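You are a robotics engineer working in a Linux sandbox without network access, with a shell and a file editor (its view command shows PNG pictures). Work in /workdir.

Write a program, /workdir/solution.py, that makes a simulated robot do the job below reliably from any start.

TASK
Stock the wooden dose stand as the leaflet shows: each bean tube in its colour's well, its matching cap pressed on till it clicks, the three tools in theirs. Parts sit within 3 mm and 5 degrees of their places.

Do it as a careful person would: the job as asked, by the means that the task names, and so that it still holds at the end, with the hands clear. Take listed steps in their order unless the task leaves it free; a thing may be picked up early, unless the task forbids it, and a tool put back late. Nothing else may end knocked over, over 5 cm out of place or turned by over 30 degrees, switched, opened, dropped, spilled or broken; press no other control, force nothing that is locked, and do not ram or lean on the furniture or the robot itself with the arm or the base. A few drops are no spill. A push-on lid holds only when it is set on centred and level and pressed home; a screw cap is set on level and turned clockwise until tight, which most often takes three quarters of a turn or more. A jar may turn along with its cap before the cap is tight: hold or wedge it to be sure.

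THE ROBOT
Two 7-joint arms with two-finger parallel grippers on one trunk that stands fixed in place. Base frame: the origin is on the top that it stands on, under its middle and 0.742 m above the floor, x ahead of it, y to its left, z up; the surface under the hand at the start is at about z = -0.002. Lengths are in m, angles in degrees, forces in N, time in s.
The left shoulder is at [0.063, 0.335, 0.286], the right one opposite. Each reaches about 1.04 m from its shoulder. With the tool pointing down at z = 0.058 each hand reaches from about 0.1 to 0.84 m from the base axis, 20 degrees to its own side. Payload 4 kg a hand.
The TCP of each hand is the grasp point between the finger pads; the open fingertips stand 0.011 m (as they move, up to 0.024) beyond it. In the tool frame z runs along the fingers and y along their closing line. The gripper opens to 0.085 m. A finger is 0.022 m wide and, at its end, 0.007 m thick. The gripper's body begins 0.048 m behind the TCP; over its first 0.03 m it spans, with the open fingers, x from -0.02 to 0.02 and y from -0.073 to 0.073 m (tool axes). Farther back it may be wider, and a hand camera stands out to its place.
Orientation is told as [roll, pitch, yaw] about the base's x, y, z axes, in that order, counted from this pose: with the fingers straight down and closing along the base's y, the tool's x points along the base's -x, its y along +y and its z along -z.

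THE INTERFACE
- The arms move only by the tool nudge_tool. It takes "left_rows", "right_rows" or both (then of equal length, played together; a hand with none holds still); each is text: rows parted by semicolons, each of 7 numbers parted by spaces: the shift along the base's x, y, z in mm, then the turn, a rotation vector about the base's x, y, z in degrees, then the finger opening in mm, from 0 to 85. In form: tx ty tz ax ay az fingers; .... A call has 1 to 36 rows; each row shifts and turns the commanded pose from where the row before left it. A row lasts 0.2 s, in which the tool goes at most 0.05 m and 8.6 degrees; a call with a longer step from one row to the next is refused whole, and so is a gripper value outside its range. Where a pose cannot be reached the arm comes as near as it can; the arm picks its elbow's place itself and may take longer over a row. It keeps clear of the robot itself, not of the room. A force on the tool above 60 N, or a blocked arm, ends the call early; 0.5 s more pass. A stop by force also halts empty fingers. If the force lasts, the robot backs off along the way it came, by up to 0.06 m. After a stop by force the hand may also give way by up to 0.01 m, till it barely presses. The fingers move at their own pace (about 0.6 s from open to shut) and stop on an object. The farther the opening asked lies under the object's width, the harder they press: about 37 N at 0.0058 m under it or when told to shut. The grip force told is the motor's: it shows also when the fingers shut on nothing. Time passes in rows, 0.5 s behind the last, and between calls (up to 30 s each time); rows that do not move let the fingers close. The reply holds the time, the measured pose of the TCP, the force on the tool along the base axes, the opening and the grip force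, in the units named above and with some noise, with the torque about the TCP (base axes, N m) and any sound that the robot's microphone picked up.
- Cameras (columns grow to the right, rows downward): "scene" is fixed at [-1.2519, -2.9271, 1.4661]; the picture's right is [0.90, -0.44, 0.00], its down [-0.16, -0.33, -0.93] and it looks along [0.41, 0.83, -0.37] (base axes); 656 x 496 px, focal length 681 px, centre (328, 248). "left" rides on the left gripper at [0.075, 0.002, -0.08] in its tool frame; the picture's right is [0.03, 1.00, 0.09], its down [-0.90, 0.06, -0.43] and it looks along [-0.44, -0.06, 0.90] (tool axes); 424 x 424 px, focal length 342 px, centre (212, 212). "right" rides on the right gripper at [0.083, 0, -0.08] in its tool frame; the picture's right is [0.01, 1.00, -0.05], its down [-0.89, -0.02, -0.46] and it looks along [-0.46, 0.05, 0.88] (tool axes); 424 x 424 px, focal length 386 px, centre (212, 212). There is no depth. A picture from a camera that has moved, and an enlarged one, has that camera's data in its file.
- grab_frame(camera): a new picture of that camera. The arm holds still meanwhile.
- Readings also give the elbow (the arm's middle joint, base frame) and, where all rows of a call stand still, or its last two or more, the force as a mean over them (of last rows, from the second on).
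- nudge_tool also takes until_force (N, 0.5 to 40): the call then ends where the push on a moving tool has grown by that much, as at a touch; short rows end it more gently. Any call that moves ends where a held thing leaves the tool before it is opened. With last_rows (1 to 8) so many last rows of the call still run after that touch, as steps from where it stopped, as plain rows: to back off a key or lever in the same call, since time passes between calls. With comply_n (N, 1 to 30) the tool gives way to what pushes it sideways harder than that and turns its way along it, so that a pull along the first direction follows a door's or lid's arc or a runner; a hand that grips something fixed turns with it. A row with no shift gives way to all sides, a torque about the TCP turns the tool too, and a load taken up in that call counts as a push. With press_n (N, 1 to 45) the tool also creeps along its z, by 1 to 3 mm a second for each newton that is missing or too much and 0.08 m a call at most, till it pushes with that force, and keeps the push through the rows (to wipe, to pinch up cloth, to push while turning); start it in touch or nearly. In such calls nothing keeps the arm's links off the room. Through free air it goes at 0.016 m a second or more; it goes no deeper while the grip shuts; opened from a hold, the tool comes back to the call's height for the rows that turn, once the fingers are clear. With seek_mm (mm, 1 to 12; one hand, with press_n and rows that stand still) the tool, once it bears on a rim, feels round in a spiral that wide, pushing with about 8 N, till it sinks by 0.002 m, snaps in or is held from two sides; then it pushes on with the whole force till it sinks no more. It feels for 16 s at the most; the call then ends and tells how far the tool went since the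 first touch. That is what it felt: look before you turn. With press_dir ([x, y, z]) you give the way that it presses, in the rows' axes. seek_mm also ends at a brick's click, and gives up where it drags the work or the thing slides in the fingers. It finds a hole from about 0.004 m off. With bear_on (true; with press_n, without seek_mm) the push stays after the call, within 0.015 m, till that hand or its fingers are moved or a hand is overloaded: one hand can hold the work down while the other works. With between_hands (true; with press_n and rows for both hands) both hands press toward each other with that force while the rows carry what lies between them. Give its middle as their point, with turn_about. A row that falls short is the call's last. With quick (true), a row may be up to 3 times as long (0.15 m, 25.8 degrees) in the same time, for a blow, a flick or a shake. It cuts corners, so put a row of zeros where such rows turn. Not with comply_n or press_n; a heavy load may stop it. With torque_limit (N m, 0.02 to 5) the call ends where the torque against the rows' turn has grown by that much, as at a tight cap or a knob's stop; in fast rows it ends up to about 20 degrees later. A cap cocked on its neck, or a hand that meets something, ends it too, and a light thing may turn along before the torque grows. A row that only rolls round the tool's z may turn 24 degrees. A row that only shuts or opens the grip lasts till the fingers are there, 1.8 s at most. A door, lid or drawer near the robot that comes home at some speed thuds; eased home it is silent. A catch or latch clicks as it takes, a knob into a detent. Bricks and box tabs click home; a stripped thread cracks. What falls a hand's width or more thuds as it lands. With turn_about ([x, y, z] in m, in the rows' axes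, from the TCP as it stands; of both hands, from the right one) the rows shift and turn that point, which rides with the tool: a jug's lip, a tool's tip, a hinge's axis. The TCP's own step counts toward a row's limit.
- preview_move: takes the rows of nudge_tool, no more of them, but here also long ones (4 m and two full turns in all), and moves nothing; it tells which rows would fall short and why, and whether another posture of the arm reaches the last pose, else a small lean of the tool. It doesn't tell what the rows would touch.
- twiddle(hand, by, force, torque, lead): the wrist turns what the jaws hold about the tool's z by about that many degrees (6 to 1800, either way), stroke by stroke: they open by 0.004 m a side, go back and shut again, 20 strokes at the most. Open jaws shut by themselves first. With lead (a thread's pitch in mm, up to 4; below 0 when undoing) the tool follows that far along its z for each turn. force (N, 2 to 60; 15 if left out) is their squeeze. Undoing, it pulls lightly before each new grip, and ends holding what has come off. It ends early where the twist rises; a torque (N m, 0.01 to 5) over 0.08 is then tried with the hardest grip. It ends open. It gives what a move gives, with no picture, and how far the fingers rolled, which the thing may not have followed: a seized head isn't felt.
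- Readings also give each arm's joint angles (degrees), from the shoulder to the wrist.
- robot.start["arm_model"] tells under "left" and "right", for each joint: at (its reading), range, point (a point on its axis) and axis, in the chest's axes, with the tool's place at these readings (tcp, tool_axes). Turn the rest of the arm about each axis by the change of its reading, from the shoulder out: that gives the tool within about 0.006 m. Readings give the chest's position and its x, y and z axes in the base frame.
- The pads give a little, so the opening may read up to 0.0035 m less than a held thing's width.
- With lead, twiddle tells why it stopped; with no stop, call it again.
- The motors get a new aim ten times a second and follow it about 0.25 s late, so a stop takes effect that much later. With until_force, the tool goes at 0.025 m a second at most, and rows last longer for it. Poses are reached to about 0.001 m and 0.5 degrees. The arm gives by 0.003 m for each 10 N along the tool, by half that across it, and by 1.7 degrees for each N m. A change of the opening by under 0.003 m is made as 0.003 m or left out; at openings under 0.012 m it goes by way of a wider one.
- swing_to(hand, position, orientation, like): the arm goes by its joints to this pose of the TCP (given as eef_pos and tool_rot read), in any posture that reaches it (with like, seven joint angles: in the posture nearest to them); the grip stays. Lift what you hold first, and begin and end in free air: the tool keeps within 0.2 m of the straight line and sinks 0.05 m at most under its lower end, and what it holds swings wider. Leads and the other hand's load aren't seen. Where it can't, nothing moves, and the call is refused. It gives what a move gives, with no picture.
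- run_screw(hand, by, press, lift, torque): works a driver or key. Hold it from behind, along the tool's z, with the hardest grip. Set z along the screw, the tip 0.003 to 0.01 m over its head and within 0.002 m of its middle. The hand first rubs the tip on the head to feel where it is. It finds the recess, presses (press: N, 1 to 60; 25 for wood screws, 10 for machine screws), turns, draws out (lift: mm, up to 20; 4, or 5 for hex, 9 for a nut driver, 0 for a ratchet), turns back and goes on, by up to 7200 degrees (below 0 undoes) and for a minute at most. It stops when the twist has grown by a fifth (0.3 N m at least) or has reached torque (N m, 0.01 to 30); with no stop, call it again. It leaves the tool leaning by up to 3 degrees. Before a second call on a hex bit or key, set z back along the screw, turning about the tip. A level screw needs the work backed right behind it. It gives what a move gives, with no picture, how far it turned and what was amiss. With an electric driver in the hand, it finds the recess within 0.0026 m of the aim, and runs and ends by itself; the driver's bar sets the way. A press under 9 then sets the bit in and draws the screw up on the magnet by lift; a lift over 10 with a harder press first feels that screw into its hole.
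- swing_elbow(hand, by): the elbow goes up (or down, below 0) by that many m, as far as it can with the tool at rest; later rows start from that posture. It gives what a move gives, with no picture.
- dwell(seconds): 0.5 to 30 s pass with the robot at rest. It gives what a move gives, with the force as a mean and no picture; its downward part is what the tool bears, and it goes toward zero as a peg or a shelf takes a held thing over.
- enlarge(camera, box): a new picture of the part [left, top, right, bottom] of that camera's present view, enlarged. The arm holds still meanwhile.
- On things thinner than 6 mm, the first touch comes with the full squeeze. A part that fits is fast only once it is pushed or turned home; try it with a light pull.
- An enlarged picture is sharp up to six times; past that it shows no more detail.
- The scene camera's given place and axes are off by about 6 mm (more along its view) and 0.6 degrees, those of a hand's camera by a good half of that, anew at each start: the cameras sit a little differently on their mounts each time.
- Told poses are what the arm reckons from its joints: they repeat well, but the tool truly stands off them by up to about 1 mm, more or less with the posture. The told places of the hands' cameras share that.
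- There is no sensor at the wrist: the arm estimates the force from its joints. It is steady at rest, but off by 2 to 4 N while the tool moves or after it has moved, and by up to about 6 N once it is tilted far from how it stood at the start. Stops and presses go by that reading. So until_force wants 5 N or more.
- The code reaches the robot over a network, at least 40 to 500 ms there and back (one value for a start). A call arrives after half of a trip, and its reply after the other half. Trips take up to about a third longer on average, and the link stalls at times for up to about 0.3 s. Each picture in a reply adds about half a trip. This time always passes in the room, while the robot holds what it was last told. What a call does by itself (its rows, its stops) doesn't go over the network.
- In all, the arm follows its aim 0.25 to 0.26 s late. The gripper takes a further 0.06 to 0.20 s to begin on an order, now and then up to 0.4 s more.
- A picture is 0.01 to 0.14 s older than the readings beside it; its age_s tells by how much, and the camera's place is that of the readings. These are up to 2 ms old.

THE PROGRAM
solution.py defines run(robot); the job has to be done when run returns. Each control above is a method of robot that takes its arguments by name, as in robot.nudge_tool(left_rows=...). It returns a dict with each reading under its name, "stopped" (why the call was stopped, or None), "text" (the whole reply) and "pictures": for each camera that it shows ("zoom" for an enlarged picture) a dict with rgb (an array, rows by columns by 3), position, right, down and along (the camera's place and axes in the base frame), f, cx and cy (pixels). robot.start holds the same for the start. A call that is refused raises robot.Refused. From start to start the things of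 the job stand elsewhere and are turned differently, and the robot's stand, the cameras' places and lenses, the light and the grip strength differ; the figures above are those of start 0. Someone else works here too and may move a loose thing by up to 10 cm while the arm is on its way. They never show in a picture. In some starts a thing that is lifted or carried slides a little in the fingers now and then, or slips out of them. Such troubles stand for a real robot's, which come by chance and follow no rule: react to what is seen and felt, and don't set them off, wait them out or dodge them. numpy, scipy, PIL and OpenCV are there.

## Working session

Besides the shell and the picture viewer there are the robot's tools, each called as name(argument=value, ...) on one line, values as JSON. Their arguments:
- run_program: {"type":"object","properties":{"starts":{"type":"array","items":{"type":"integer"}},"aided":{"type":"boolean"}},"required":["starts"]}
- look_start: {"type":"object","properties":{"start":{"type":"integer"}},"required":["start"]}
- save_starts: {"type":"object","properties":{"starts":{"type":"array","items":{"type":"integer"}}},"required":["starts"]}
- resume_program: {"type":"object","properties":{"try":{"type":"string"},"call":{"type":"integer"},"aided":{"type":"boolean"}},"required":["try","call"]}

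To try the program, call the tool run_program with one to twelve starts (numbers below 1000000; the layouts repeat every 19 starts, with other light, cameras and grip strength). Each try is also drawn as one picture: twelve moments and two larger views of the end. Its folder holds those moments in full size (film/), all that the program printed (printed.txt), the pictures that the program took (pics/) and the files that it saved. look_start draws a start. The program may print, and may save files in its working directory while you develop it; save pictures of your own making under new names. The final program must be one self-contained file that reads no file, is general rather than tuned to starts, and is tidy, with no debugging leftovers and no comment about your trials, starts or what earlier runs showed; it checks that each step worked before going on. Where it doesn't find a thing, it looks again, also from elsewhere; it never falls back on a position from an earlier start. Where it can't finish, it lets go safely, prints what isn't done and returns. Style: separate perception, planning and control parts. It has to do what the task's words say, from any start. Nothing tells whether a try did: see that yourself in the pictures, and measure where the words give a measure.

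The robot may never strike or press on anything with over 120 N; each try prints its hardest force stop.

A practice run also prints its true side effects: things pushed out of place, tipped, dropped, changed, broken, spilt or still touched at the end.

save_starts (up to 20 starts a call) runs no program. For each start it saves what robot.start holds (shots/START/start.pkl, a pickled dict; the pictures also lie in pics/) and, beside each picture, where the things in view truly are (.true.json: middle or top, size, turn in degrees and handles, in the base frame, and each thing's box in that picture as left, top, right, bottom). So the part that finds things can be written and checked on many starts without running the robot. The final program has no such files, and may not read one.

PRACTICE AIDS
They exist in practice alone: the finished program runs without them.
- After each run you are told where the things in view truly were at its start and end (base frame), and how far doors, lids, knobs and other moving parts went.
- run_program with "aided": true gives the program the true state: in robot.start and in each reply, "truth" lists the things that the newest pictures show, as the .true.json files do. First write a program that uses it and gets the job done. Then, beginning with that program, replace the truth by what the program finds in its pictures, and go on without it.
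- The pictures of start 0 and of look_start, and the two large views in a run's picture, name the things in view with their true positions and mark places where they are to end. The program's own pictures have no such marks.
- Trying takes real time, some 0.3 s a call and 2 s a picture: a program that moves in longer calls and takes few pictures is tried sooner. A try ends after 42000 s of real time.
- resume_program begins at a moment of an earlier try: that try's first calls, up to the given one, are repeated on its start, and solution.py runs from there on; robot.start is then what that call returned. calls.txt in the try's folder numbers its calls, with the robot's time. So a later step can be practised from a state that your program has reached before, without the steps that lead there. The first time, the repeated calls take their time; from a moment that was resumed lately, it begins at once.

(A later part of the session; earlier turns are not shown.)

```bash
cd /workdir && cat src/40_control.py
```

```text
# ==================================================================================================
# Control
# ==================================================================================================

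MAX_ROWS = 36
LEG_ROWS = 10
ELBOW_DRIFT = 0.015
TOUCH_FORCE = 7
CLICK_FORCE = 47


class Setback(Exception):
    """An action did not work out; the job looks again and tries anew."""


class Link:
    """The robot with its latest readings."""

    def __init__(self, robot):
        self.robot = robot
        self.readings = robot.start
        self.heard_click = False

    def call(self, control, **arguments):
        try:
            reply = getattr(self.robot, control)(**arguments)
        except self.robot.Refused as refusal:
            raise Setback(f"{control} was refused: {refusal}") from refusal
        if "time_s" in reply:
            self.readings = reply
        self.heard_click |= bool(re.search(r"heard:.*(snap|click)", reply["text"]))
        return reply


class Arm:
    """Moves one arm and its fingers, and takes pictures with its camera."""

    def __init__(self, link, name):
        self.link = link
        self.name = name
        start = link.robot.start
        self.reach = Reach(start["arm_model"][name], np.array(start["chest position"]))
        self.mount = np.linalg.inv(self.pose) @ camera_pose(start["pictures"][name])
        self.camera_error = frame()
        self.aim = self.pose
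        self.opening = FULL_OPENING
        self.load = None

    def read(self, reading):
        return np.array(self.link.readings[f"{self.name}_{reading}"], float)

    @property
    def pose(self):
        rotation = Rotation.from_euler("xyz", self.read("tool_rot"), degrees=True).as_matrix()
        return frame(rotation @ FINGERS_DOWN, self.read("eef_pos"))

    @property
    def width(self):
        return float(np.clip(self.read("width"), 0, FULL_OPENING))

    @property
    def coordinates(self):
        roll = np.pi - self.reach.senses[6] * self.read("joint angles")[6] * DEG
        return self.reach.coordinates(self.aim, roll)

    def look(self):
        self.rest()
        height, width = self.link.robot.start["pictures"][self.name]["rgb"].shape[:2]
        reply = self.link.call("enlarge", camera=self.name, box=[0, 0, width, height])
        view = View(reply["pictures"]["zoom"], self.name, self.mount, self.width)
        view.pose = view.told @ self.camera_error
        return view

    def rows(self, poses):
        steps = [[*(end[:3, 3] - start[:3, 3]) / MM, *rotation_between(start, end) / DEG,
                  self.opening / MM] for start, end in zip([self.aim, *poses], poses)]
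        return ";".join(" ".join(f"{value:.4f}" for value in step) for step in steps)

    def follow(self, poses, **options):
        """Goes through poses a row apart; True if a touch that was asked for ends it early."""
        for first in range(0, len(poses), MAX_ROWS):
            batch = poses[first:first + MAX_ROWS]
            rows = {f"{self.name}_rows": self.rows(batch)}
            reply = self.link.call("nudge_tool", **rows, **options)
            stop = reply["stopped"] or ("out of reach" if "out of reach" in reply["text"] else "")
            self.aim = self.pose if stop else batch[-1]
            if self.load and ("left the tool" in stop or self.width < 5 * MM):
                self.load = None
                raise Setback("it slipped out of the fingers")
            if "as was asked" in stop:
                return True
            if stop:
                raise Setback(stop)
        return False

    def rest(self, rows=1):
        """Lets the arm settle; later moves count from where it then truly is."""
        self.follow([self.aim] * rows)
        self.aim = self.pose

    def set_fingers(self, opening):
        self.opening = opening
        self.rest(2)

    def slide(self, goal, step=0.02, **options):
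        """Goes straight to a pose nearby."""
        shift, turn = goal[:3, 3] - self.aim[:3, 3], rotation_between(self.aim, goal)
        rows = max(int(np.ceil(max(norm(shift) / step, norm(turn) / ROW_TURN))), 1)
        shares = np.linspace(0, 1, rows + 1)[1:, None]
        rotations = Rotation.from_rotvec(shares * turn).as_matrix() @ self.aim[:3, :3]
        return self.follow(frame(rotations, self.aim[:3, 3] + shares * shift), **options)

    def rise(self, height):
        self.slide(shifted(self.aim, height * UP))

    def feel(self, goal, step=2 * MM):
        """Goes slowly toward a pose; True if it touches something on the way."""
        return self.slide(goal, step, until_force=TOUCH_FORCE)

    def seek(self):
        """Lets the load, which bears on a rim, feel round for the hole."""
        self.follow([self.aim] * 2, press_n=TOUCH_FORCE + 1, seek_mm=4, press_dir=[0, 0, -1])
        self.aim = self.pose

    def press_till_click(self):
        for _ in range(16):
            if self.link.heard_click or self.read("contact_force")[2] > CLICK_FORCE:
                break
            self.rise(-2 * MM)

    def travel(self, corners):
        """Goes along a polygon in the arm's coordinates, more gently with a load."""
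        poses = self.reach.sweep(corners, 0.6 if self.load else 1.0)
        *legs, last = np.array_split(poses, 1 + len(poses) // LEG_ROWS)
        for leg in legs:
            self.follow(leg)
            self.raise_elbow()
        self.follow(last)

    def raise_elbow(self):
        """The plans count on an elbow that is up, but it drifts sideways as the hand turns."""
        if norm(self.read("elbow") - self.reach.elbow(self.pose)) < ELBOW_DRIFT:
            return
        joints = self.reach.joint_angles(self.aim) / DEG
        angles = Rotation.from_matrix(self.aim[:3, :3] @ FINGERS_DOWN).as_euler("xyz", degrees=True)
        self.link.call("swing_to", hand=self.name, position=self.aim[:3, 3].tolist(),
                       orientation=angles.tolist(), like=joints.tolist())
        self.aim = self.pose
```

```bash
cd /workdir && cat src/21_stand.py src/23_parts.py src/24_clutter.py
```

```text
def in_sight(points, eye, solids, steps=24):
    """Whether the eye's way to each point is free of these solids, tried in so many steps."""
    shape, points = points.shape[:-1], points.reshape(-1, 3)
    lengths = 1.5 * MM + 0.3 * np.linspace(0, 1, steps) ** 2
    ways = points + np.minimum.outer(lengths, norm(eye - points))[..., None] * unit(eye - points)
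    extent = norm(points - points[:1]).max(initial=0)
    free = np.ones(len(points), bool)
    for solid in solids:
        close = ways[(solid.distance(ways[:, :1]) <= extent).any(axis=1)]
        if len(close):
            free &= (solid.distance(close) > 0).all(axis=0)
    return free.reshape(shape)


def robust_step(jacobian, offsets, weights, tolerance, spread, taken):
    """The parameter step that explains the offsets; all steps together stay near the spread."""
    step = np.zeros(jacobian.shape[1])
    for widening in (4, 2, 1, 1):
        trust = weights / (1 + ((offsets - jacobian @ step) / (tolerance * widening)) ** 2)
        weighted = jacobian.T * trust / MM ** 2
        step = np.linalg.solve(weighted @ jacobian + np.diag(spread ** -2.0),
                               weighted @ offsets - taken / spread ** 2)
    return step


def overlay(views, points):
    """The median colour of these points over the views that show them; NaN where none does."""
    layers = np.sort([np.where(view.shows(points)[..., None], view.colours(points), np.nan)
                      for view in views], axis=0)
    middle = np.isfinite(layers).sum(axis=0, keepdims=True) // 2
    return np.take_along_axis(layers, middle, axis=0)[0]


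def level_grid(area, step, height):
    xs, ys = (np.arange(low, high + step / 2, step) for low, high in area)
    return lattice(xs, ys, [height]).reshape(len(xs), len(ys), 3)


WORK_AREA = ((-0.04, 0.8), (-0.6, 0.62))


def find_stand(views):
    """Matches the pattern of dark wells on the table as seen from above; None if there is none."""
    step = 2.5 * MM
    grid = level_grid(WORK_AREA, step, STAND_HEIGHT - 4 * MM)
    above = overlay(views, grid).max(axis=-1)
    above = np.log(np.nan_to_num(above, nan=np.nanmedian(above)) + 15)
    above -= blur(above, 6)
    patch = level_grid(((-0.15, 0.15),) * 2, step, 0.0)
    best, stand = 0.45, None
    for yaw in np.arange(-180, 180, 2) * DEG:
        gaps = norm(patch[:, :, None] - WELLS @ turned(yaw).T) - WELL_RADII
        pattern = ramp(gaps.min(axis=-1), -step, step).astype(np.float32)
        pattern -= blur(pattern, 6)
        match = cv2.filter2D(above, -1, pattern)
        energy = cv2.filter2D(above ** 2, -1, (gaps.min(axis=-1) < 0.02).astype(np.float32))
        match /= np.sqrt((np.maximum(energy, 0) + 10) * np.sum(pattern ** 2))
        if match.max() > best:
            best = match.max()
            stand = Stand(frame(turned(yaw), grid.reshape(-1, 3)[match.argmax()]))
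    return stand


def well_outline(stand):
    """Points and tangents on the edges of the coloured rings and of the plain wells."""
    radii = np.where(np.arange(len(WELLS)) < len(COLOURS), RING_RADIUS, WELL_RADII) * stand.scale
    around = circle(UP, 48)
    points = np.vstack([well + radius * around for well, radius in zip(stand.wells, radii)])
    return points, np.tile(np.cross(UP, around), (len(WELLS), 1))


def stand_jacobian(stand, points, across):
    """How edges move with the stand's x, y, yaw, height and size."""
    lever = points - stand.pose[:3, 3]
    return np.column_stack([across[:, :2], np.cross(lever, across)[:, 2], across[:, 2],
                            dot(lever, across)])


def stepped_stand(stand, x, y, yaw, height=0.0, growth=0.0):
    return Stand(frame(turned(yaw) @ stand.pose[:3, :3], stand.pose[:3, 3] + (x, y, height)),
                 stand.scale * (1 + growth))


def fit_stand(stand, views, solids):
    """Shifts and turns the stand on the table till its wells lie on the edges in the views."""
    spread, taken = np.array([2 * MM, 2 * MM, 0.5 * DEG]), np.zeros(3)
    for window in np.array([5, 4, 3, 2, 1.5]) * MM:
        points, tangents = well_outline(stand)
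        rows = []
        for view in views:
            across, offsets, weights = view.edge_offsets(points, tangents, window)
            rows.append(np.column_stack([stand_jacobian(stand, points, across)[:, :3], offsets,
                                         weights * in_sight(points, view.eye, solids)]))
        rows = np.vstack(rows)
        step = robust_step(rows[:, :3], rows[:, 3], rows[:, 4] / 5, window / 3, spread, taken)
        taken += step
        stand = stepped_stand(stand, *step)
    return stand


def calibrate(views, stand):
    """Fits the stand and each camera's error to all views; corrects the views' poses."""
    spread = np.r_[0.02, 0.02, 0.1, 0.001 * MM, 0.05, np.tile([4 * MM] * 3 + [0.4 * DEG] * 3, 2)]
    taken = np.zeros(len(spread))
    for window in np.array([7, 6, 5, 4, 3, 3, 2, 2]) * MM:
        rows = []
        for view in (view for view in views if view.shows(stand.wells).sum() >= 3):
            points, tangents = well_outline(stand)
            across, offsets, weights = view.edge_offsets(points, tangents, window)
            camera = np.zeros((len(points), len(HANDS), 2, 3))
            motion = np.stack([across, np.cross(points - view.eye, across)], axis=1)
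            camera[:, HANDS.index(view.hand)] = -motion @ view.pose[:3, :3]
            rows.append(np.column_stack([stand_jacobian(stand, points, across),
                                         camera.reshape(len(points), -1), offsets, weights]))
        rows = np.vstack(rows)
        step = robust_step(rows[:, :-2], rows[:, -2], rows[:, -1] / 5, window / 3, spread, taken)
        taken += step
        stand = stepped_stand(stand, *step[:5])
        errors = {hand: frame(Rotation.from_rotvec(error[3:]).as_matrix(), error[:3])
                  for hand, error in zip(HANDS, taken[5:].reshape(-1, 6))}
        for view in views:
            view.pose = view.told @ errors[view.hand]
    return stand, errors


EDGE_TRUST = {"beans": 0.3, "glass": 0.7}
VIEW_ANGLES = np.linspace(2, 178, 45) * DEG


def filled(shape, points, materials, skin=0.0):
    """Whether each point, in the part's frame, lies inside one of these materials."""
    heights, radii = points[..., 2], norm(points[..., :2])

    def inside(chosen, inset):
        return np.any([within(heights, bottom + inset / 9, top - inset / 9) & (material in chosen)
                       & (radii < np.interp(heights, (bottom, top), ends) - inset)
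                       for material, (bottom, top, *ends) in zip(shape.materials, shape.profile)], 0)

    return inside(materials, skin) & ~inside(["hollow"], -skin)


def spread_evenly(weights, count):
    """The indices of so many items, drawn at equal steps of their summed weight."""
    summed = np.cumsum(weights)
    return np.searchsorted(summed, (np.arange(count) + 0.5) / count * summed[-1])


def outline(shape, eye, count):
    """Points and tangents of the edges that an eye in the xz plane of the part's frame sees."""
    points, tangents, trust = [], [], []
    for material, (bottom, top, lower, upper) in zip(shape.materials, shape.profile):
        for height, radius in ((bottom, lower), (top, upper)):
            around = heading(np.arange(0, 2 * np.pi, MM / radius))
            points.extend(height * UP + radius * around)
            tangents.extend(np.cross(UP, around))
        slope = (upper - lower) / (top - bottom)
        cosine = (lower + slope * (eye[2] - bottom)) / eye[0]
        for side in (-1, 1) if abs(cosine) < 1 and material != "hollow" else ():
            out = heading(side * np.arccos(cosine))
            line = np.linspace(bottom * UP + lower * out, top * UP + upper * out,
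                               int((top - bottom) / MM))
            points.extend(line)
            tangents.extend([unit(UP + slope * out)] * len(line))
        trust += [EDGE_TRUST.get(material, 1.0)] * (len(points) - len(trust))
    points, tangents = np.array(points), np.array(tangents)
    toward = unit(eye - points)
    sight = points + np.r_[0.5:45:0.9, 45:100:8][:, None, None] * MM * toward
    seen = ~filled(shape, sight, shape.cues, MM / 4).any(axis=0)
    chosen = spread_evenly(seen * norm(np.cross(tangents, toward)) * trust, count)
    return points[chosen], tangents[chosen]


def patches(shape, eye, count):
    """For each telling material: points on it that the eye sees, and how much of it shows."""
    middle = shape.height / 2 * UP
    along, side = unit(middle - eye), np.array([0.0, 1.0, 0.0])
    plane = middle + lattice(np.arange(-60, 61, 2), np.arange(-26, 27, 2)) * MM @ [
        np.cross(along, side), side]
    rays = plane + np.arange(-60, 61, 2)[:, None, None] * MM * unit(plane - eye)
    spots, shares = [], []
    for cue in shape.cues:
        opaque = shape.cues if cue == "beans" else shape.materials
        struck = rays[filled(shape, rays, opaque).argmax(axis=0), np.arange(len(plane))]
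        inset = ndimage.distance_transform_edt(filled(shape, struck, [cue]).reshape(61, 27)).ravel()
        spots.append(struck[spread_evenly(np.minimum(inset, 2) ** 2, count)])
        shares.append(ramp(inset.sum(), 0, 80))
    return spots, shares


@lru_cache(maxsize=None)
def templates(shape, near):
    """The outline and the patches for each of the view angles."""
    eyes = shape.height / 2 * UP + (0.17 if near else 0.5) * turned(0, VIEW_ANGLES)[:, :, 2]
    rows = [(*outline(shape, eye, 48), *patches(shape, eye, 10)) for eye in eyes]
    return [np.array(column) for column in zip(*rows)]


def facing(part, eye):
    """The part's frame, turned about its axis so that x points toward the eye."""
    side = unit(np.cross(part.axis, eye - part.foot))
    return frame(np.stack([np.cross(side, part.axis), side, part.axis], axis=-1), part.foot)


def hue_and_saturation(rgb):
    red, green, blue = np.moveaxis(rgb, -1, 0)
    return (np.arctan2(np.sqrt(3) * (green - blue), 2 * red - green - blue),
            (largest(rgb) + largest(-rgb)) / (largest(rgb) + 12))


class Palette:
    """The colours of the wells' rings in this light."""

    def __init__(self, views, stand):
        rings = np.nanmedian(overlay(views, stand.rings), axis=1)
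        self.balance = rings[WHITE].mean() / rings[WHITE]
        self.hues, _ = hue_and_saturation(rings[:WHITE] * self.balance)
        # The table and the beans are brownish, so warm hues have to be stronger to count.
        self.palest = np.where(np.cos(self.hues - 25 * DEG) > 0.5, 0.27, 0.125)

    def confirms(self, stand, views, solids):
        """Whether the views show the edges and the colours of the rings where they should be."""
        points, tangents = well_outline(stand)
        edges, colours = [0.0] * 5, [1.0] * 3
        for view in views:
            seen = view.shows(points) & in_sight(points, view.eye, solids)
            edges.extend(view.edge_support(points, tangents)[seen])
            for well, ring in enumerate(stand.rings):
                seen = view.shows(ring) & in_sight(ring, view.eye, solids)
                colours.extend(self.likeness(view, view.project(ring), "plastic", well)[seen])
        return np.mean(edges) > 0.45 and np.mean(colours) > 0.5

    def busy(self, view):
        """One where a picture shows anything but the bare table: edges, colour or darkness."""
        _, saturation = hue_and_saturation(view.smooth * self.balance)
        slope = np.hypot(*norm(np.array(view.gradients)))
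        marked = ((slope > 0.06) | (saturation > 0.33) | (view.shade < 0.4)).astype(np.float32)
        return cv2.erode(cv2.dilate(marked, np.ones((15, 15))), np.ones((13, 13)))

    def likeness(self, view, pixels, material, well):
        """From 0 to 1: how much each pixel looks like this material of the part for a well."""
        hue, saturation = hue_and_saturation(sample(view.smooth, pixels) * self.balance)
        shade, plain = sample(view.shade, pixels), ramp(saturation, 0.45, 0.28)
        if material == "metal":
            return plain
        if material == "black":
            return plain * ramp(shade, 0.75, 0.45)
        if material == "beans":
            return ramp(saturation, 0.6, 0.4) * ramp(shade, 0.8, 0.55)
        if material == "wood":
            return (ramp(np.abs(hue - 33 * DEG), 30 * DEG, 15 * DEG) * ramp(saturation, 0.1, 0.22)
                    * ramp(saturation, 0.65, 0.5) * ramp(shade, 0.18, 0.3))
        if well == WHITE:
            return plain * ramp(shade, 0.42, 0.62)
        off = np.abs(wrap(hue[..., None] - self.hues))
        lead = np.delete(off, well, axis=-1).min(axis=-1) - off[..., well]
        return (ramp(lead, -6 * DEG, 6 * DEG) * ramp(off[..., well], 35 * DEG, 20 * DEG)
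                * ramp(saturation / self.palest[well], 1, 1.75))


def evidence(view, guesses, palette, solids):
    """For a stack of guesses: the support of the edges and of each cue, and the weight of each."""
    toward = view.eye - guesses.middle
    near = np.median(norm(toward)) < 0.28
    index = np.abs(angle_between(guesses.axis, toward)[:, None] - VIEW_ANGLES).argmin(axis=1)
    edges, tangents, spots, shares = (column[index] for column in templates(guesses.shape, near))
    poses = facing(guesses, view.eye)
    points = [transform(poses, local * guesses.scale) for local in (edges, *spots.swapaxes(0, 1))]
    values = [view.edge_support(points[0], tangents @ poses[:, :3, :3].swapaxes(1, 2), 1 + near)]
    values += [palette.likeness(view, view.project(spot), cue, guesses.well)
               for spot, cue in zip(points[1:], guesses.shape.cues)]
    if guesses.shape is CAP and guesses.well != WHITE:
        around = view.project(1.5 * points[0][:, ::4] - 0.5 * guesses.middle[:, None])
        spill = palette.likeness(view, around, "plastic", guesses.well).mean(axis=1, keepdims=True)
        values[1] *= ramp(spill, 0.9, 0.55)
    steps = 24 if len(index) == 1 else 1
    weights = [view.shows(group) & in_sight(group, view.eye, solids, steps) for group in points]
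    shares = np.column_stack([np.ones(len(index)), shares]).T
    return (shares * [(value * weight).mean(axis=1) for value, weight in zip(values, weights)],
            shares * [weight.mean(axis=1) for weight in weights])


def score_guesses(views, guesses, palette, solids, screens=()):
    """How well the views bear out each of a stack of guesses; about 1 for a clear part. It may
    be sunk into the solids and hidden behind the screens."""
    levels = np.array([[CUE_LEVELS[cue]] for cue in guesses.shape.cues])
    support, weight = totals = np.zeros((2, 1 + len(levels), len(guesses.foot)))
    for view in views:
        hopeful = support[0] > 0.3 * (weight[0] - 1.4)
        shown = np.flatnonzero(hopeful & view.shows(guesses.middle))
        for first in range(0, len(shown), 2000):
            batch = shown[first:first + 2000]
            batch = batch[in_sight(guesses[batch].middle, view.eye, screens, 8)]
            if len(batch):
                totals[:, :, batch] += evidence(view, guesses[batch], palette, solids)
    edges = support[0] / (np.maximum(weight[0], 0.55 * min(len(views), 3)) + 0.1)
    cues = (support[1:] / levels + 0.04) / (weight[1:] + 0.05)
    agreement = np.interp(cues, (0.25, 0.9, 2), (0, 0.97, 1.15)).prod(axis=0)
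    return edges * agreement / guesses.shape.clear_score


def hinted(views, part, palette, points):
    """The points near which most views show the part's first cue, the likeliest first."""
    total, count = np.zeros((2, len(points)))
    for view in views:
        pixels = np.moveaxis(np.mgrid[:view.rgb.shape[0]:2, :view.rgb.shape[1]:2][::-1], 0, -1)
        cue = palette.likeness(view, pixels, part.shape.cues[0], part.well)
        size = 1 + 2 * int(part.radius / 2 * view.focal / max(view.eye[2] - 0.04, 0.1))
        hint = blur(ndimage.maximum_filter(cue, size), size / 4) * palette.busy(view)[::2, ::2]
        shown = np.flatnonzero(total > 0.5 * count - 1.3)
        shown = shown[view.shows(points[shown])]
        total[shown] += sample(hint, view.project(points[shown]) / 2)
        count[shown] += 1
    share = total / (count + 0.2)
    return points[np.argsort(-share)[:np.sum(share > 0.4)]]


def right_way_round(cap, views):
    """The cap, turned over if close views show its hollow in the face that was taken for its top."""
    around, votes = circle(cap.axis, 36), 0.0
    for view in (view for view in views if view.pixel_size(cap.middle) < 0.6 * MM):
        side = dot(unit(view.eye - cap.middle), cap.axis)
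        bore = (cap.top if side > 0 else cap.foot) + CAP_BORE * cap.scale * around
        support = view.edge_support(bore, np.cross(cap.axis, around)).mean()
        votes += side * (abs(side) > 0.4) * (support - 0.5)
    return replace(cap, foot=cap.top, axis=-cap.axis) if votes > 0 else cap


def lying_slope(shape):
    """How far the axis rises from foot to top when a part lies on its side."""
    return max(np.arctan2(shape.profile[:, 3] - shape.profile[0, 2], shape.profile[:, 1]).max(), 0)


def part_edges(part, view, window, solids):
    """Measures a part's outline in one view."""
    pose = facing(part, view.eye)
    points, tangents = outline(part.shape, (view.eye - part.foot) @ pose[:3, :3] / part.scale, 240)
    points, tangents = transform(pose, points * part.scale), tangents @ pose[:3, :3].T
    across, offsets, weights = view.edge_offsets(points, tangents, window)
    return points, across, offsets, weights * in_sight(points, view.eye, solids)


def fit_part(part, views, spread, solids=(), axes=np.eye(3), window=4 * MM):
    """Shifts and turns a part, about as far as the spread along and about these axes allows,
    till its outline lies on the edges in the views."""
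    taken = np.zeros(6)
    for width in np.geomspace(window, MM, 5):
        pivot, rows = part.grip, []
        for view in views:
            points, across, offsets, weights = part_edges(part, view, width, solids)
            rows.append(np.column_stack([across @ axes, np.cross(points - pivot, across) @ axes,
                                         offsets, weights]))
        rows = np.vstack(rows)
        step = robust_step(rows[:, :6], rows[:, 6], rows[:, 7], width / 3, spread, taken)
        taken += step
        turn = Rotation.from_rotvec(axes @ step[3:]).as_matrix()
        part = part.moved(frame(turn, pivot - turn @ pivot + axes @ step[:3]))
    return part


SLC = [0.08, 25, 30, 1, 2, 0]
def follow_load(part, view, stand, yaw, felt=False):
    """A held part after it may have slid between the pads, judged by the edges that run round it
    and are not those of the stand behind it. Its height may have been felt."""
    pose, axes = facing(part, view.eye), turned(yaw)
    points, tangents = outline(part.shape, (view.eye - part.foot) @ pose[:3, :3] / part.scale, 200)
    rims = tangents[:, 2] == 0
    weights = 1 + SLC[5] * (points[rims, 2] == 0)
    points = (transform(pose, points[rims] * part.scale) - part.grip) @ axes
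    tangents = tangents[rims] @ pose[:3, :3].T
    weights = weights * np.abs(tangents @ axes[:, 1]) ** (SLC[4] if part.shape.height > 0.06 else 0)
    free = np.ones_like(view.open)
    for well in view.project(well_outline(stand)[0]).reshape(len(WELLS), -1, 2):
        cv2.polylines(free, [np.round(well).astype(np.int32)], True, 0.3, 7)
    span = np.arange(-7.5, 7.6, 0.75) * MM
    shifts = lattice(span, [0.0], [0.0] if felt else span)
    best = (-np.inf, part)
    for angle in np.arange(-9, 9.1, 0.75) * DEG:
        turn = turned(0, angle)
        places = part.grip + (points @ turn.T + shifts[:, None]) @ axes.T
        support = view.edge_support(places, tangents, SLC[3]) * sample(free, view.project(places))
        slip = np.hypot(norm(shifts) / (SLC[1] * MM), angle / (SLC[2] * DEG))
        scores = support @ weights / weights.sum() - slip ** 2 - np.minimum(slip, SLC[0])
        if scores.max() > best[0]:
            turn = axes @ turn @ axes.T
            motion = frame(turn, part.grip - turn @ part.grip + axes @ shifts[scores.argmax()])
            best = (scores.max(), part.moved(motion))
    return best[1]


def find_clutter(views, palette, known, corner):
    """The other things on the table: the space above it through which no view sees it bare."""
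    step = 0.01
    cells = level_grid(((0.0, 0.8), (-0.7, 0.6)), step, corner[2, 3] + 0.015)[:, :, None]
    cells = cells + np.arange(0, 0.28, step)[:, None] * UP
    taken = (transform(np.linalg.inv(corner), cells)[..., :2] < -0.04).all(axis=-1)
    votes = np.zeros(taken.shape)
    for view in views:
        pixels, shown = view.project(cells[taken]), view.shows(cells[taken])
        explained = cv2.dilate(view.silhouette(known), np.ones((11, 11)))
        votes[taken] += shown & (sample(explained, pixels) < 0.5)
        taken[taken] = ~shown | (sample(palette.busy(view), pixels) > 0.5)
    taken = ndimage.binary_opening(taken & (votes >= 2), np.ones((3, 3, 1)))
    return Cloud(cells[np.logical_and.accumulate(taken, axis=2)], step / 2)
```

```bash
cd /workdir && cat src/25_scene.py src/31_transfer.py
```

```text
RESTING = np.array([4 * MM, 4 * MM, 0.3 * MM, 0.2 * DEG, 0.2 * DEG, 6 * DEG])
LEANING = np.array([4 * MM, 4 * MM, 4 * MM, 6 * DEG, 6 * DEG, 6 * DEG])
PINCHED = np.array([2 * MM, 0.5 * MM, 2 * MM, 0.7 * DEG, 3 * DEG, 0.7 * DEG])
FAINT, LIKELY, CLEAR = 0.45, 0.55, 0.72


class Scene:
    """What is known of the room, of the table and of the things on it."""

    def __init__(self, views, stand, posts):
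        self.stand = stand
        self.posts = posts
        self.palette = Palette(views, stand)
        edges = EdgeMap(views, stand.table_height)
        self.corner = find_corner(edges)
        leaflet = find_leaflet(views, edges, stand)
        self.leaflets = [leaflet, *find_next_leaflet(views, leaflet)]
        self.holder = []
        self.clutter = []
        self.parts = {}
        self.held = None
        self.last_places = {}
        self.refuted = []

    @property
    def floor(self):
        return self.stand.table_height

    @property
    def supports(self):
        return [self.stand.block, *self.holder]

    @property
    def screens(self):
        return [*self.leaflets, *self.posts]

    @property
    def walls(self):
        return [Block(self.corner, (-2, 0.008, -1), (1, 1, 2)),
                Block(self.corner, (0.008, -2, -1), (1, 1, 2))]

    def rods(self, *but):
        return [part.rod for step, part in self.parts.items() if step not in but]

    def solids(self, *but):
        return [*self.supports, *self.screens, *self.rods(*but)]

    def obstacles(self, *but):
        return [*self.solids(*but), *self.walls, *self.clutter]

    def is_seated(self, step):
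        part, seat = self.parts[step], self.stand.seat(*step)
        return norm(part.middle - seat.middle) < 3 * MM and angle_between(part.axis, UP) < 5 * DEG

    def forget(self, step):
        """Gives up a part's place; a match at the same place will count for less."""
        if step in self.parts:
            self.refuted.append(self.parts.pop(step))
            self.last_places[step] = self.refuted[-1].middle

    def survey(self, views):
        """Takes stock of the whole table."""
        self.holder = find_holder(views, self.stand)
        self.update(views, LIKELY)
        self.clutter = [find_clutter(views, self.palette, self.solids(), self.corner)]

    def update(self, views, least_score):
        """Checks the stand and the loose parts in the views, and looks for the missing parts."""
        wells = [view for view in views if view.shows(self.stand.wells).sum() >= 5]
        if len(wells) >= 2 and not self.follow_stand(wells):
            self.follow_stand(views, guess=find_stand(views))
        for step, part in list(self.parts.items()):
            if not self.is_seated(step) and sum(view.shows(part.middle) for view in views) >= 3:
                self.follow(step, views)
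        for step in sorted(STEPS, key=lambda step: (step[0] is FUNNEL, step[1] >= WHITE)):
            if views and step not in self.parts and step != self.held:
                score, part = self.find(step, views)
                if score >= least_score:
                    self.parts[step] = part
                    self.clutter = [cloud.without(part.rod) for cloud in self.clutter]

    def examine(self, step, views):
        """Finds out anew how a part lies that is near its last place, or forgets it."""
        if len(views) >= 2:
            part = self.parts.pop(step)
            score, match = self.find(step, views, part.middle)
            self.parts[step] = match if score >= FAINT else part
            if score < FAINT:
                self.forget(step)

    def bases(self, part):
        """The points that a part may rest on, and those that it may stand on besides."""
        table = level_grid(WORK_AREA, 3 * MM, self.floor).reshape(-1, 3)
        level = [table[clearance(table[:, None], 0, self.supports) > 2 * MM]]
        sunk = [[self.stand.seat(part.shape, well).foot for well in range(len(WELLS))]]
        for block in self.supports:
            level.append(table[block.distance(table) < MM] * (1, 1, 0) + block.pose[2, 3] * UP)
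        if self.holder and part.shape is not CAP:
            sunk.append(level[-1] - HOLDER_DEPTH * part.scale * UP)
        return np.vstack(level), np.vstack(sunk)

    def attitudes(self, part):
        """Upright, upside down, lying and leaning: the places that a part's first cue may have,
        its axes, its freedom in a fit, and the doubt in such a match."""
        shape, (level, sunk), slope = part.shape, self.bases(part), lying_slope(part.shape)
        lying = shape.profile[0, 2] * np.cos(slope) + shape.cue_height * np.sin(slope)
        sideways = turned(np.arange(0, 360, 9) * DEG, np.pi / 2 - slope)[:, :, 2]
        for bases, height, axes, doubt in ((np.vstack([level, sunk]), shape.cue_height, [UP], 0.0),
                                           (level, shape.height - shape.cue_height, [-UP], 0.08),
                                           (level, lying, sideways, 0.08)):
            yield bases + height * part.scale * UP, np.array(axes), RESTING, doubt
        space = lattice(*(np.arange(*span, 6 * MM) for span in (*WORK_AREA, (0.012, 0.13))))
        spiral = turned(np.arange(400) * 137.5 * DEG, np.arccos(np.linspace(1, -1, 400)))
        yield space + self.floor * UP, spiral[:, :, 2], LEANING, 0.2

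    def find(self, step, views, near=None):
        """The score and the pose of the best match for a part in the views."""
        part = self.stand.seat(*step)
        solids = [*self.solids((TUBE, part.well)), *self.walls]
        refuted = [other for other in self.refuted if other.step == step]
        best = (0.0, part)
        for places, axes, freedom, doubt in self.attitudes(part):
            places = places if near is None else places[norm(places - near) < 0.06]
            places = hinted(views, part, self.palette, places)
            places = places[clearance(places[:, None], 0, solids) > 0.3 * part.radius]
            places = places[:100000 // len(axes)]
            feet = places[:, None] - part.shape.cue_height * part.scale * axes
            guesses = replace(part, foot=feet.reshape(-1, 3), axis=np.tile(axes, (len(places), 1)))
            if doubt:
                spine = np.linspace(guesses.foot, guesses.top, 3, axis=1)
                guesses = guesses[(spine[..., 2].min(axis=1) > self.floor - MM)
                                  & (clearance(spine, 0, solids) > -4 * MM)]
            costs = sum(0.15 * (guesses.distance_to(other) < 0.012) for other in refuted)
            score, match = self.best_match(guesses, views, freedom, 3, costs=costs + doubt)
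            if score > best[0]:
                best = (score, match)
            if best[0] >= CLEAR + 2 * doubt:
                break
        return best

    def best_match(self, guesses, views, freedom, tries, axes=np.eye(3), costs=0.0):
        """Fits the best few distinct guesses; the score, less its cost, and the pose of the best."""
        costs = np.broadcast_to(costs, len(guesses.foot))
        scores = score_guesses(views, guesses, self.palette, self.supports, self.screens) - costs
        solids, best = self.solids(guesses.step), (0.0, None)
        for _ in range(tries):
            if scores.max(initial=0) <= 0.6 * best[0]:
                break
            guess, cost = guesses[scores.argmax()], costs[scores.argmax()]
            scores[guesses.distance_to(guess) < 5 * MM] = 0
            showing = [view for view in views if view.shows(guess.middle)]
            part = fit_part(guess, showing, freedom, solids, axes)
            score = score_guesses(views, part[None], self.palette, solids)[0] - cost
            if score > best[0]:
                best = (score, part)
        return best

    def follow(self, step, views):
        """Measures a part anew about where it was, or forgets it if it is not there."""
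        part = self.parts[step]
        shifts = level_grid(((-9 * MM, 9 * MM),) * 2, 1.5 * MM, 0.0).reshape(-1, 3)
        guesses = replace(part, foot=part.foot + shifts, axis=np.tile(part.axis, (len(shifts), 1)))
        score, part = self.best_match(guesses, views, RESTING, 1)
        if score < FAINT:
            self.forget(step)
            return False
        self.parts[step] = right_way_round(part, views) if part.shape is CAP else part
        return True

    def follow_stand(self, views, solids=(), guess=None):
        """Measures the stand anew, with the parts in it; False if it is not where it was."""
        solids, pose = [*solids, *self.rods()], (guess or self.stand).pose.copy()
        pose[2, 3] = self.stand.pose[2, 3]
        stand = fit_stand(replace(self.stand, pose=pose), views, solids)
        if not self.palette.confirms(stand, views, solids):
            return False
        motion = stand.pose @ np.linalg.inv(self.stand.pose)
        self.parts = {step: part.moved(motion) if self.is_seated(step) else part
                      for step, part in self.parts.items()}
        self.stand = stand
        return True


YAWS = np.arange(0, 360, 6) * DEG
TILTS = np.array([0, -12, 12, -24, 24, -36, 36, -45, 45, -55, 55]) * DEG
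STEEPEST_TILT = 56 * DEG
MARGINS = (9 * MM, 4 * MM)
RELEASE_MARGIN = 4 * MM
AMPLE_GAP = 10 * MM
ROLL_STROKE = 18 * MM


@dataclass
class Contact:
    """A pose of the tool at a part, reached and left straight from above."""
    pose: np.ndarray
    opening: float
    rise: float
    merit: float
    stroke: np.ndarray = None

    @property
    def above(self):
        return shifted(self.pose, self.rise * UP)


def best_first(contacts):
    return sorted(contacts, key=lambda contact: -contact.merit)


def heights(hull, poses=np.eye(4)):
    return transform(poses, hull.centres)[..., 2]


def pinch_poses(part, height, yaws, tilt):
    """Tool poses that pinch a part at this height, with the fingertips off what it rests on."""
    rotations = tool_pose(part.foot, yaws, tilt)[..., :3, :3]
    tips = part.at(height) + part.shape.grip_depth * rotations[..., 2]
    ground = heights(part_hull(part)).min()
    tips[..., 2] = np.maximum(tips[..., 2], ground + 2 * MM + 0.011 * abs(np.sin(tilt)))
    return frame(rotations, tips - finger_reach(2 * part.radius) * rotations[..., 2])


def clearing_rise(part, pose):
    """How far the hand rises from this pose to be well clear of the part."""
    return heights(part_hull(part)).max() - heights(hand_hull(0.0), pose).min() + 0.025


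def carried_along(pose, before, after):
    """A pose at a part, after the part has shifted and turned on the table."""
    turn = turned(0.0 if before.on_end else bearing(after.axis) - bearing(before.axis))
    return frame(turn, after.grip - turn @ before.grip) @ pose


def pinched(part, tool):
    """The part in the tool frame, once the pads have centred and squared it."""
    load = part.moved(np.linalg.inv(tool))
    return replace(load, foot=load.foot * (1, 0, 1), axis=unit(load.axis * (1, 0, 1)))


def righting(load):
    """The tool's tilt that rights a load as far as it can, and the quarter turns that are left."""
    tilt = np.arctan2(load.axis[0], -load.axis[2])
    turns = np.ceil(max(abs(tilt) - STEEPEST_TILT, 0) / (np.pi / 2))
    return tilt - np.sign(tilt) * turns * np.pi / 2, turns


def setting_poses(load, foot, yaws):
    """The tool poses that right a load and bring its foot to this point."""
    rotations = tool_pose(foot, yaws, righting(load)[0])[..., :3, :3]
    return frame(rotations, foot - rotations @ load.foot)


class Planner:
    """Plans the moves of one arm among the obstacles."""

    def __init__(self, reach, obstacles, floor):
        self.reach = reach
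        self.obstacles = obstacles
        self.floor = floor

    def route(self, start, goal, hull):
        """The corners of a clear way between two sets of arm coordinates, or None."""
        reach = self.reach
        obstacles = [*self.obstacles, Block(frame(), (-2, -2, -1), (2, 2, self.floor))]
        ends = reach.pose(np.array([start, goal]))
        end_gaps = reach.clearance(ends, hull, obstacles)
        least_slack = min(0.0, reach.slack(ends).min() - 2 * DEG)

        def are_free(poses):
            away = norm(poses[:, None, :2, 3] - ends[:, :2, 3])
            wanted = np.minimum((end_gaps - MM + 0.12 * away).min(axis=1), 12 * MM)
            return np.all(reach.clearance(poses, hull, obstacles) >= wanted)

        def is_free(*corners):
            poses = reach.sweep(corners, 0.5)
            return reach.slack(poses).min() >= least_slack and are_free(poses[::5]) and are_free(poses)

        for height in min(max(start[2], goal[2]), 0.22) + np.arange(0, 0.16, 0.025):
            raised = [np.r_[end[:2], max(end[2], height), end[3:]] for end in (start, goal)]
            if is_free(start, *raised, goal):
                return [start, *raised, goal]
        return detour(start, goal, is_free)

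    def rate(self, poses, opening, rise):
        """Those of the poses that the arm can come down to, the roomiest first."""
        ways = shifted(poses[:, None], np.linspace(0, rise, 4)[:, None] * UP)
        slack = self.reach.slack(ways).min(axis=1)
        hull = hand_hull(round(opening, 3))
        usable = (slack > 0) & (heights(hull, poses).min(axis=1) > self.floor + MM)
        if not usable.any():
            return []
        gaps = self.reach.clearance(ways[usable], hull, self.obstacles).min(axis=1)
        roll = self.reach.coordinates(poses[usable])[:, 3]
        merits = (np.minimum(gaps / AMPLE_GAP, 1) + 0.1 * np.minimum(gaps / 0.03, 1)
                  + 0.2 * np.minimum(slack[usable] / (8 * DEG), 1) - 0.02 * np.abs(roll - np.pi))
        return best_first(Contact(pose, opening, rise, merit)
                          for pose, merit, gap in zip(poses[usable], merits, gaps) if gap > 0)

    def picks(self, part, seat, choice=0.1):
        """Ways to take a part: first those that are roomy and lead to its seat most directly,
        then some that are worse by up to the choice."""
        shape = part.shape
        sides = [YAWS] if part.on_end else bearing(part.axis) + np.array([[0.0], [np.pi]])
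        places = [(shape.grip_height, 0.0)]
        if not part.on_end and shape.height > 4 * shape.radius:
            places.append((shape.height / 2, 0.5))
        picks = []
        for (height, cost), tilt, yaws, margin in itertools.product(places, TILTS, sides, MARGINS):
            poses = pinch_poses(part, height, yaws, tilt)
            load = pinched(part, poses[0])
            next_tilt, turns = righting(load)
            cost += 0.6 * max(abs(tilt), abs(next_tilt)) + 0.4 * (margin < MARGINS[0]) + turns
            if picks and picks[0].merit > 1.1 + choice - cost:
                continue
            rated = self.rate(poses, 2 * (part.radius + margin), clearing_rise(part, poses[0]))
            if rated and not turns and not self.settings(load, seat):
                cost += 0.5
            picks = best_first([*picks, *(replace(pick, merit=pick.merit - cost)
                                          for pick in rated[::3])])
        return picks

    def settings(self, load, seat):
        """Ways to put a load into its seat, the best first."""
        if righting(load)[1]:
            return []
        return self.rate(setting_poses(load, seat.foot, YAWS), 2 * (load.radius + RELEASE_MARGIN),
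                         load.shape.seat_depth + 0.012)

    def layovers(self, load, seat):
        """Ways to put a load down on a free spot of the table, where it can be taken anew."""
        spots = level_grid(((0.15, 0.55), (-0.4, 0.4)), 0.02, self.floor).reshape(-1, 3)
        room = np.minimum(clearance(spots[:, None] + 0.02 * UP, 0, self.obstacles), 0.11)
        room -= 0.1 * np.abs(norm(spots - self.reach.foot) - 0.35)
        trial = setting_poses(load, np.zeros(3), 0.0)
        sink = min(heights(part_hull(load), trial).min(), heights(hand_hull(0.0), trial).min() - 2 * MM)
        layovers = []
        for _ in range(4):
            spot = spots[room.argmax()]
            room[norm(spots - spot) < 0.1] = -1
            poses = setting_poses(load, spot + (0, 0, -sink), YAWS[::3])
            poses[:, :2, 3] -= (poses[:, :3, :3] @ (load.middle - load.foot))[:, :2]
            for way in self.rate(poses, 2 * (load.radius + RELEASE_MARGIN), 0.03)[::2]:
                part = load.moved(way.pose)
                if clearance(part_hull(part).centres, AMPLE_GAP, self.obstacles) > 0:
                    onward = [pick.merit for pick in self.picks(part, seat)]
                    layovers.append(replace(way, merit=way.merit + max(onward, default=-3)))
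                    if part.on_end:
                        break
        return best_first(layovers)

    def drags(self, part, seat):
        """Ways to press on a wedged part and draw it toward where it can be taken."""
        hull = part_hull(part)
        gap = min(clearance(hull.centres, 0, self.obstacles), MM)
        ways = heading(bearing(part.axis) + np.array([90, 270, 0, 180, 45, 135, 225, 315]) * DEG)
        ways = ways if part.on_end else ways[:4]
        for length in np.arange(0.015, 0.2, 0.015):
            ways = [way for way in ways
                    if clearance(hull.centres + length * way, 0, self.obstacles) > gap - 2 * MM]
            for way in ways:
                if self.picks(replace(part, foot=part.foot + length * way), seat):
                    rolls = not part.on_end and abs(dot(way, part.axis)) < 0.5
                    stroke = way * (ROLL_STROKE if rolls else min(length, 0.04))
                    return [replace(press, stroke=stroke) for press in self.presses(part, way)]
        return []

    def presses(self, part, way):
        """Ways to set the shut fingertips on top of a part, the best first."""
        section = part.scale * part.shape.radius_at(part.shape.height / 2)
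        point = part.middle + UP * (norm(part.top - part.middle) if part.on_end
                                    else section / norm(part.axis[:2]))
        presses = []
        for tilt in TILTS[:7]:
            poses = tool_pose(point - 4 * MM * way * bool(tilt), bearing(way) + YAWS[::5], tilt)
            poses = poses @ frame(position=(0.011 * np.sign(tilt), 0, -finger_reach(0)))
            presses += [replace(press, merit=press.merit - 2 * abs(tilt)
                                + abs(dot(press.pose[:3, 0], way)))
                        for press in self.rate(poses, 0.0, 0.02)]
        return best_first(presses)

    def lookouts(self, point, mount, distance):
        """Poses from which the camera sees a point from different sides, in the order of their roll."""
        yaws, tilts = lattice(YAWS[::3], TILTS[:5]).T
        poses = tool_pose(point, yaws, tilts) @ frame(position=-mount[:3, 3] - distance * mount[:3, 2])
        gaps = self.reach.clearance(poses, hand_hull(FULL_OPENING), self.obstacles)
        sights = (poses @ mount)[:, :3, 2]
        usable = (gaps > 0.015) & (self.reach.slack(poses) > 3 * DEG) & (sights[:, 2] < -0.75)
        poses, sights = poses[usable], sights[usable]
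        chosen, apart = [], 1 - sights[:, 2]
        while len(chosen) < 4 and apart.max(initial=0) > 10 * DEG:
            chosen.append(poses[apart.argmax()])
            apart = np.minimum(apart, angle_between(sights, sights[apart.argmax()]))
        return sorted(chosen, key=lambda pose: self.reach.coordinates(pose)[3])


def detour(start, goal, is_free):
    """Grows random ways from both ends till two of them meet; the corners that are needed."""
    random = np.random.default_rng(0)
    outward, inward = [[start]], [[goal]]
    for attempt in range(300):
        ways, others = (outward, inward) if attempt % 2 else (inward, outward)
        way = ways[random.integers(len(ways))]
        step = random.normal((0, 0, 0.05, 0, 0), (20 * DEG, 0.08, 0.05, 30 * DEG, 10 * DEG))
        corner = way[-1] + random.uniform(0.2, 1) * (step + 0.3 * (others[0][0] - way[-1]))
        if not is_free(way[-1], corner):
            continue
        ways.append([*way, corner])
        for other in others[:1] + others[1:][-3:]:
            if is_free(corner, other[-1]):
                corners = ways[-1] + other[::-1] if ways is outward else other + ways[-1][::-1]
                for index in range(len(corners) - 2, 0, -1):
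                    if is_free(corners[index - 1], corners[index + 1]):
                        del corners[index]
                return corners
    return None
```

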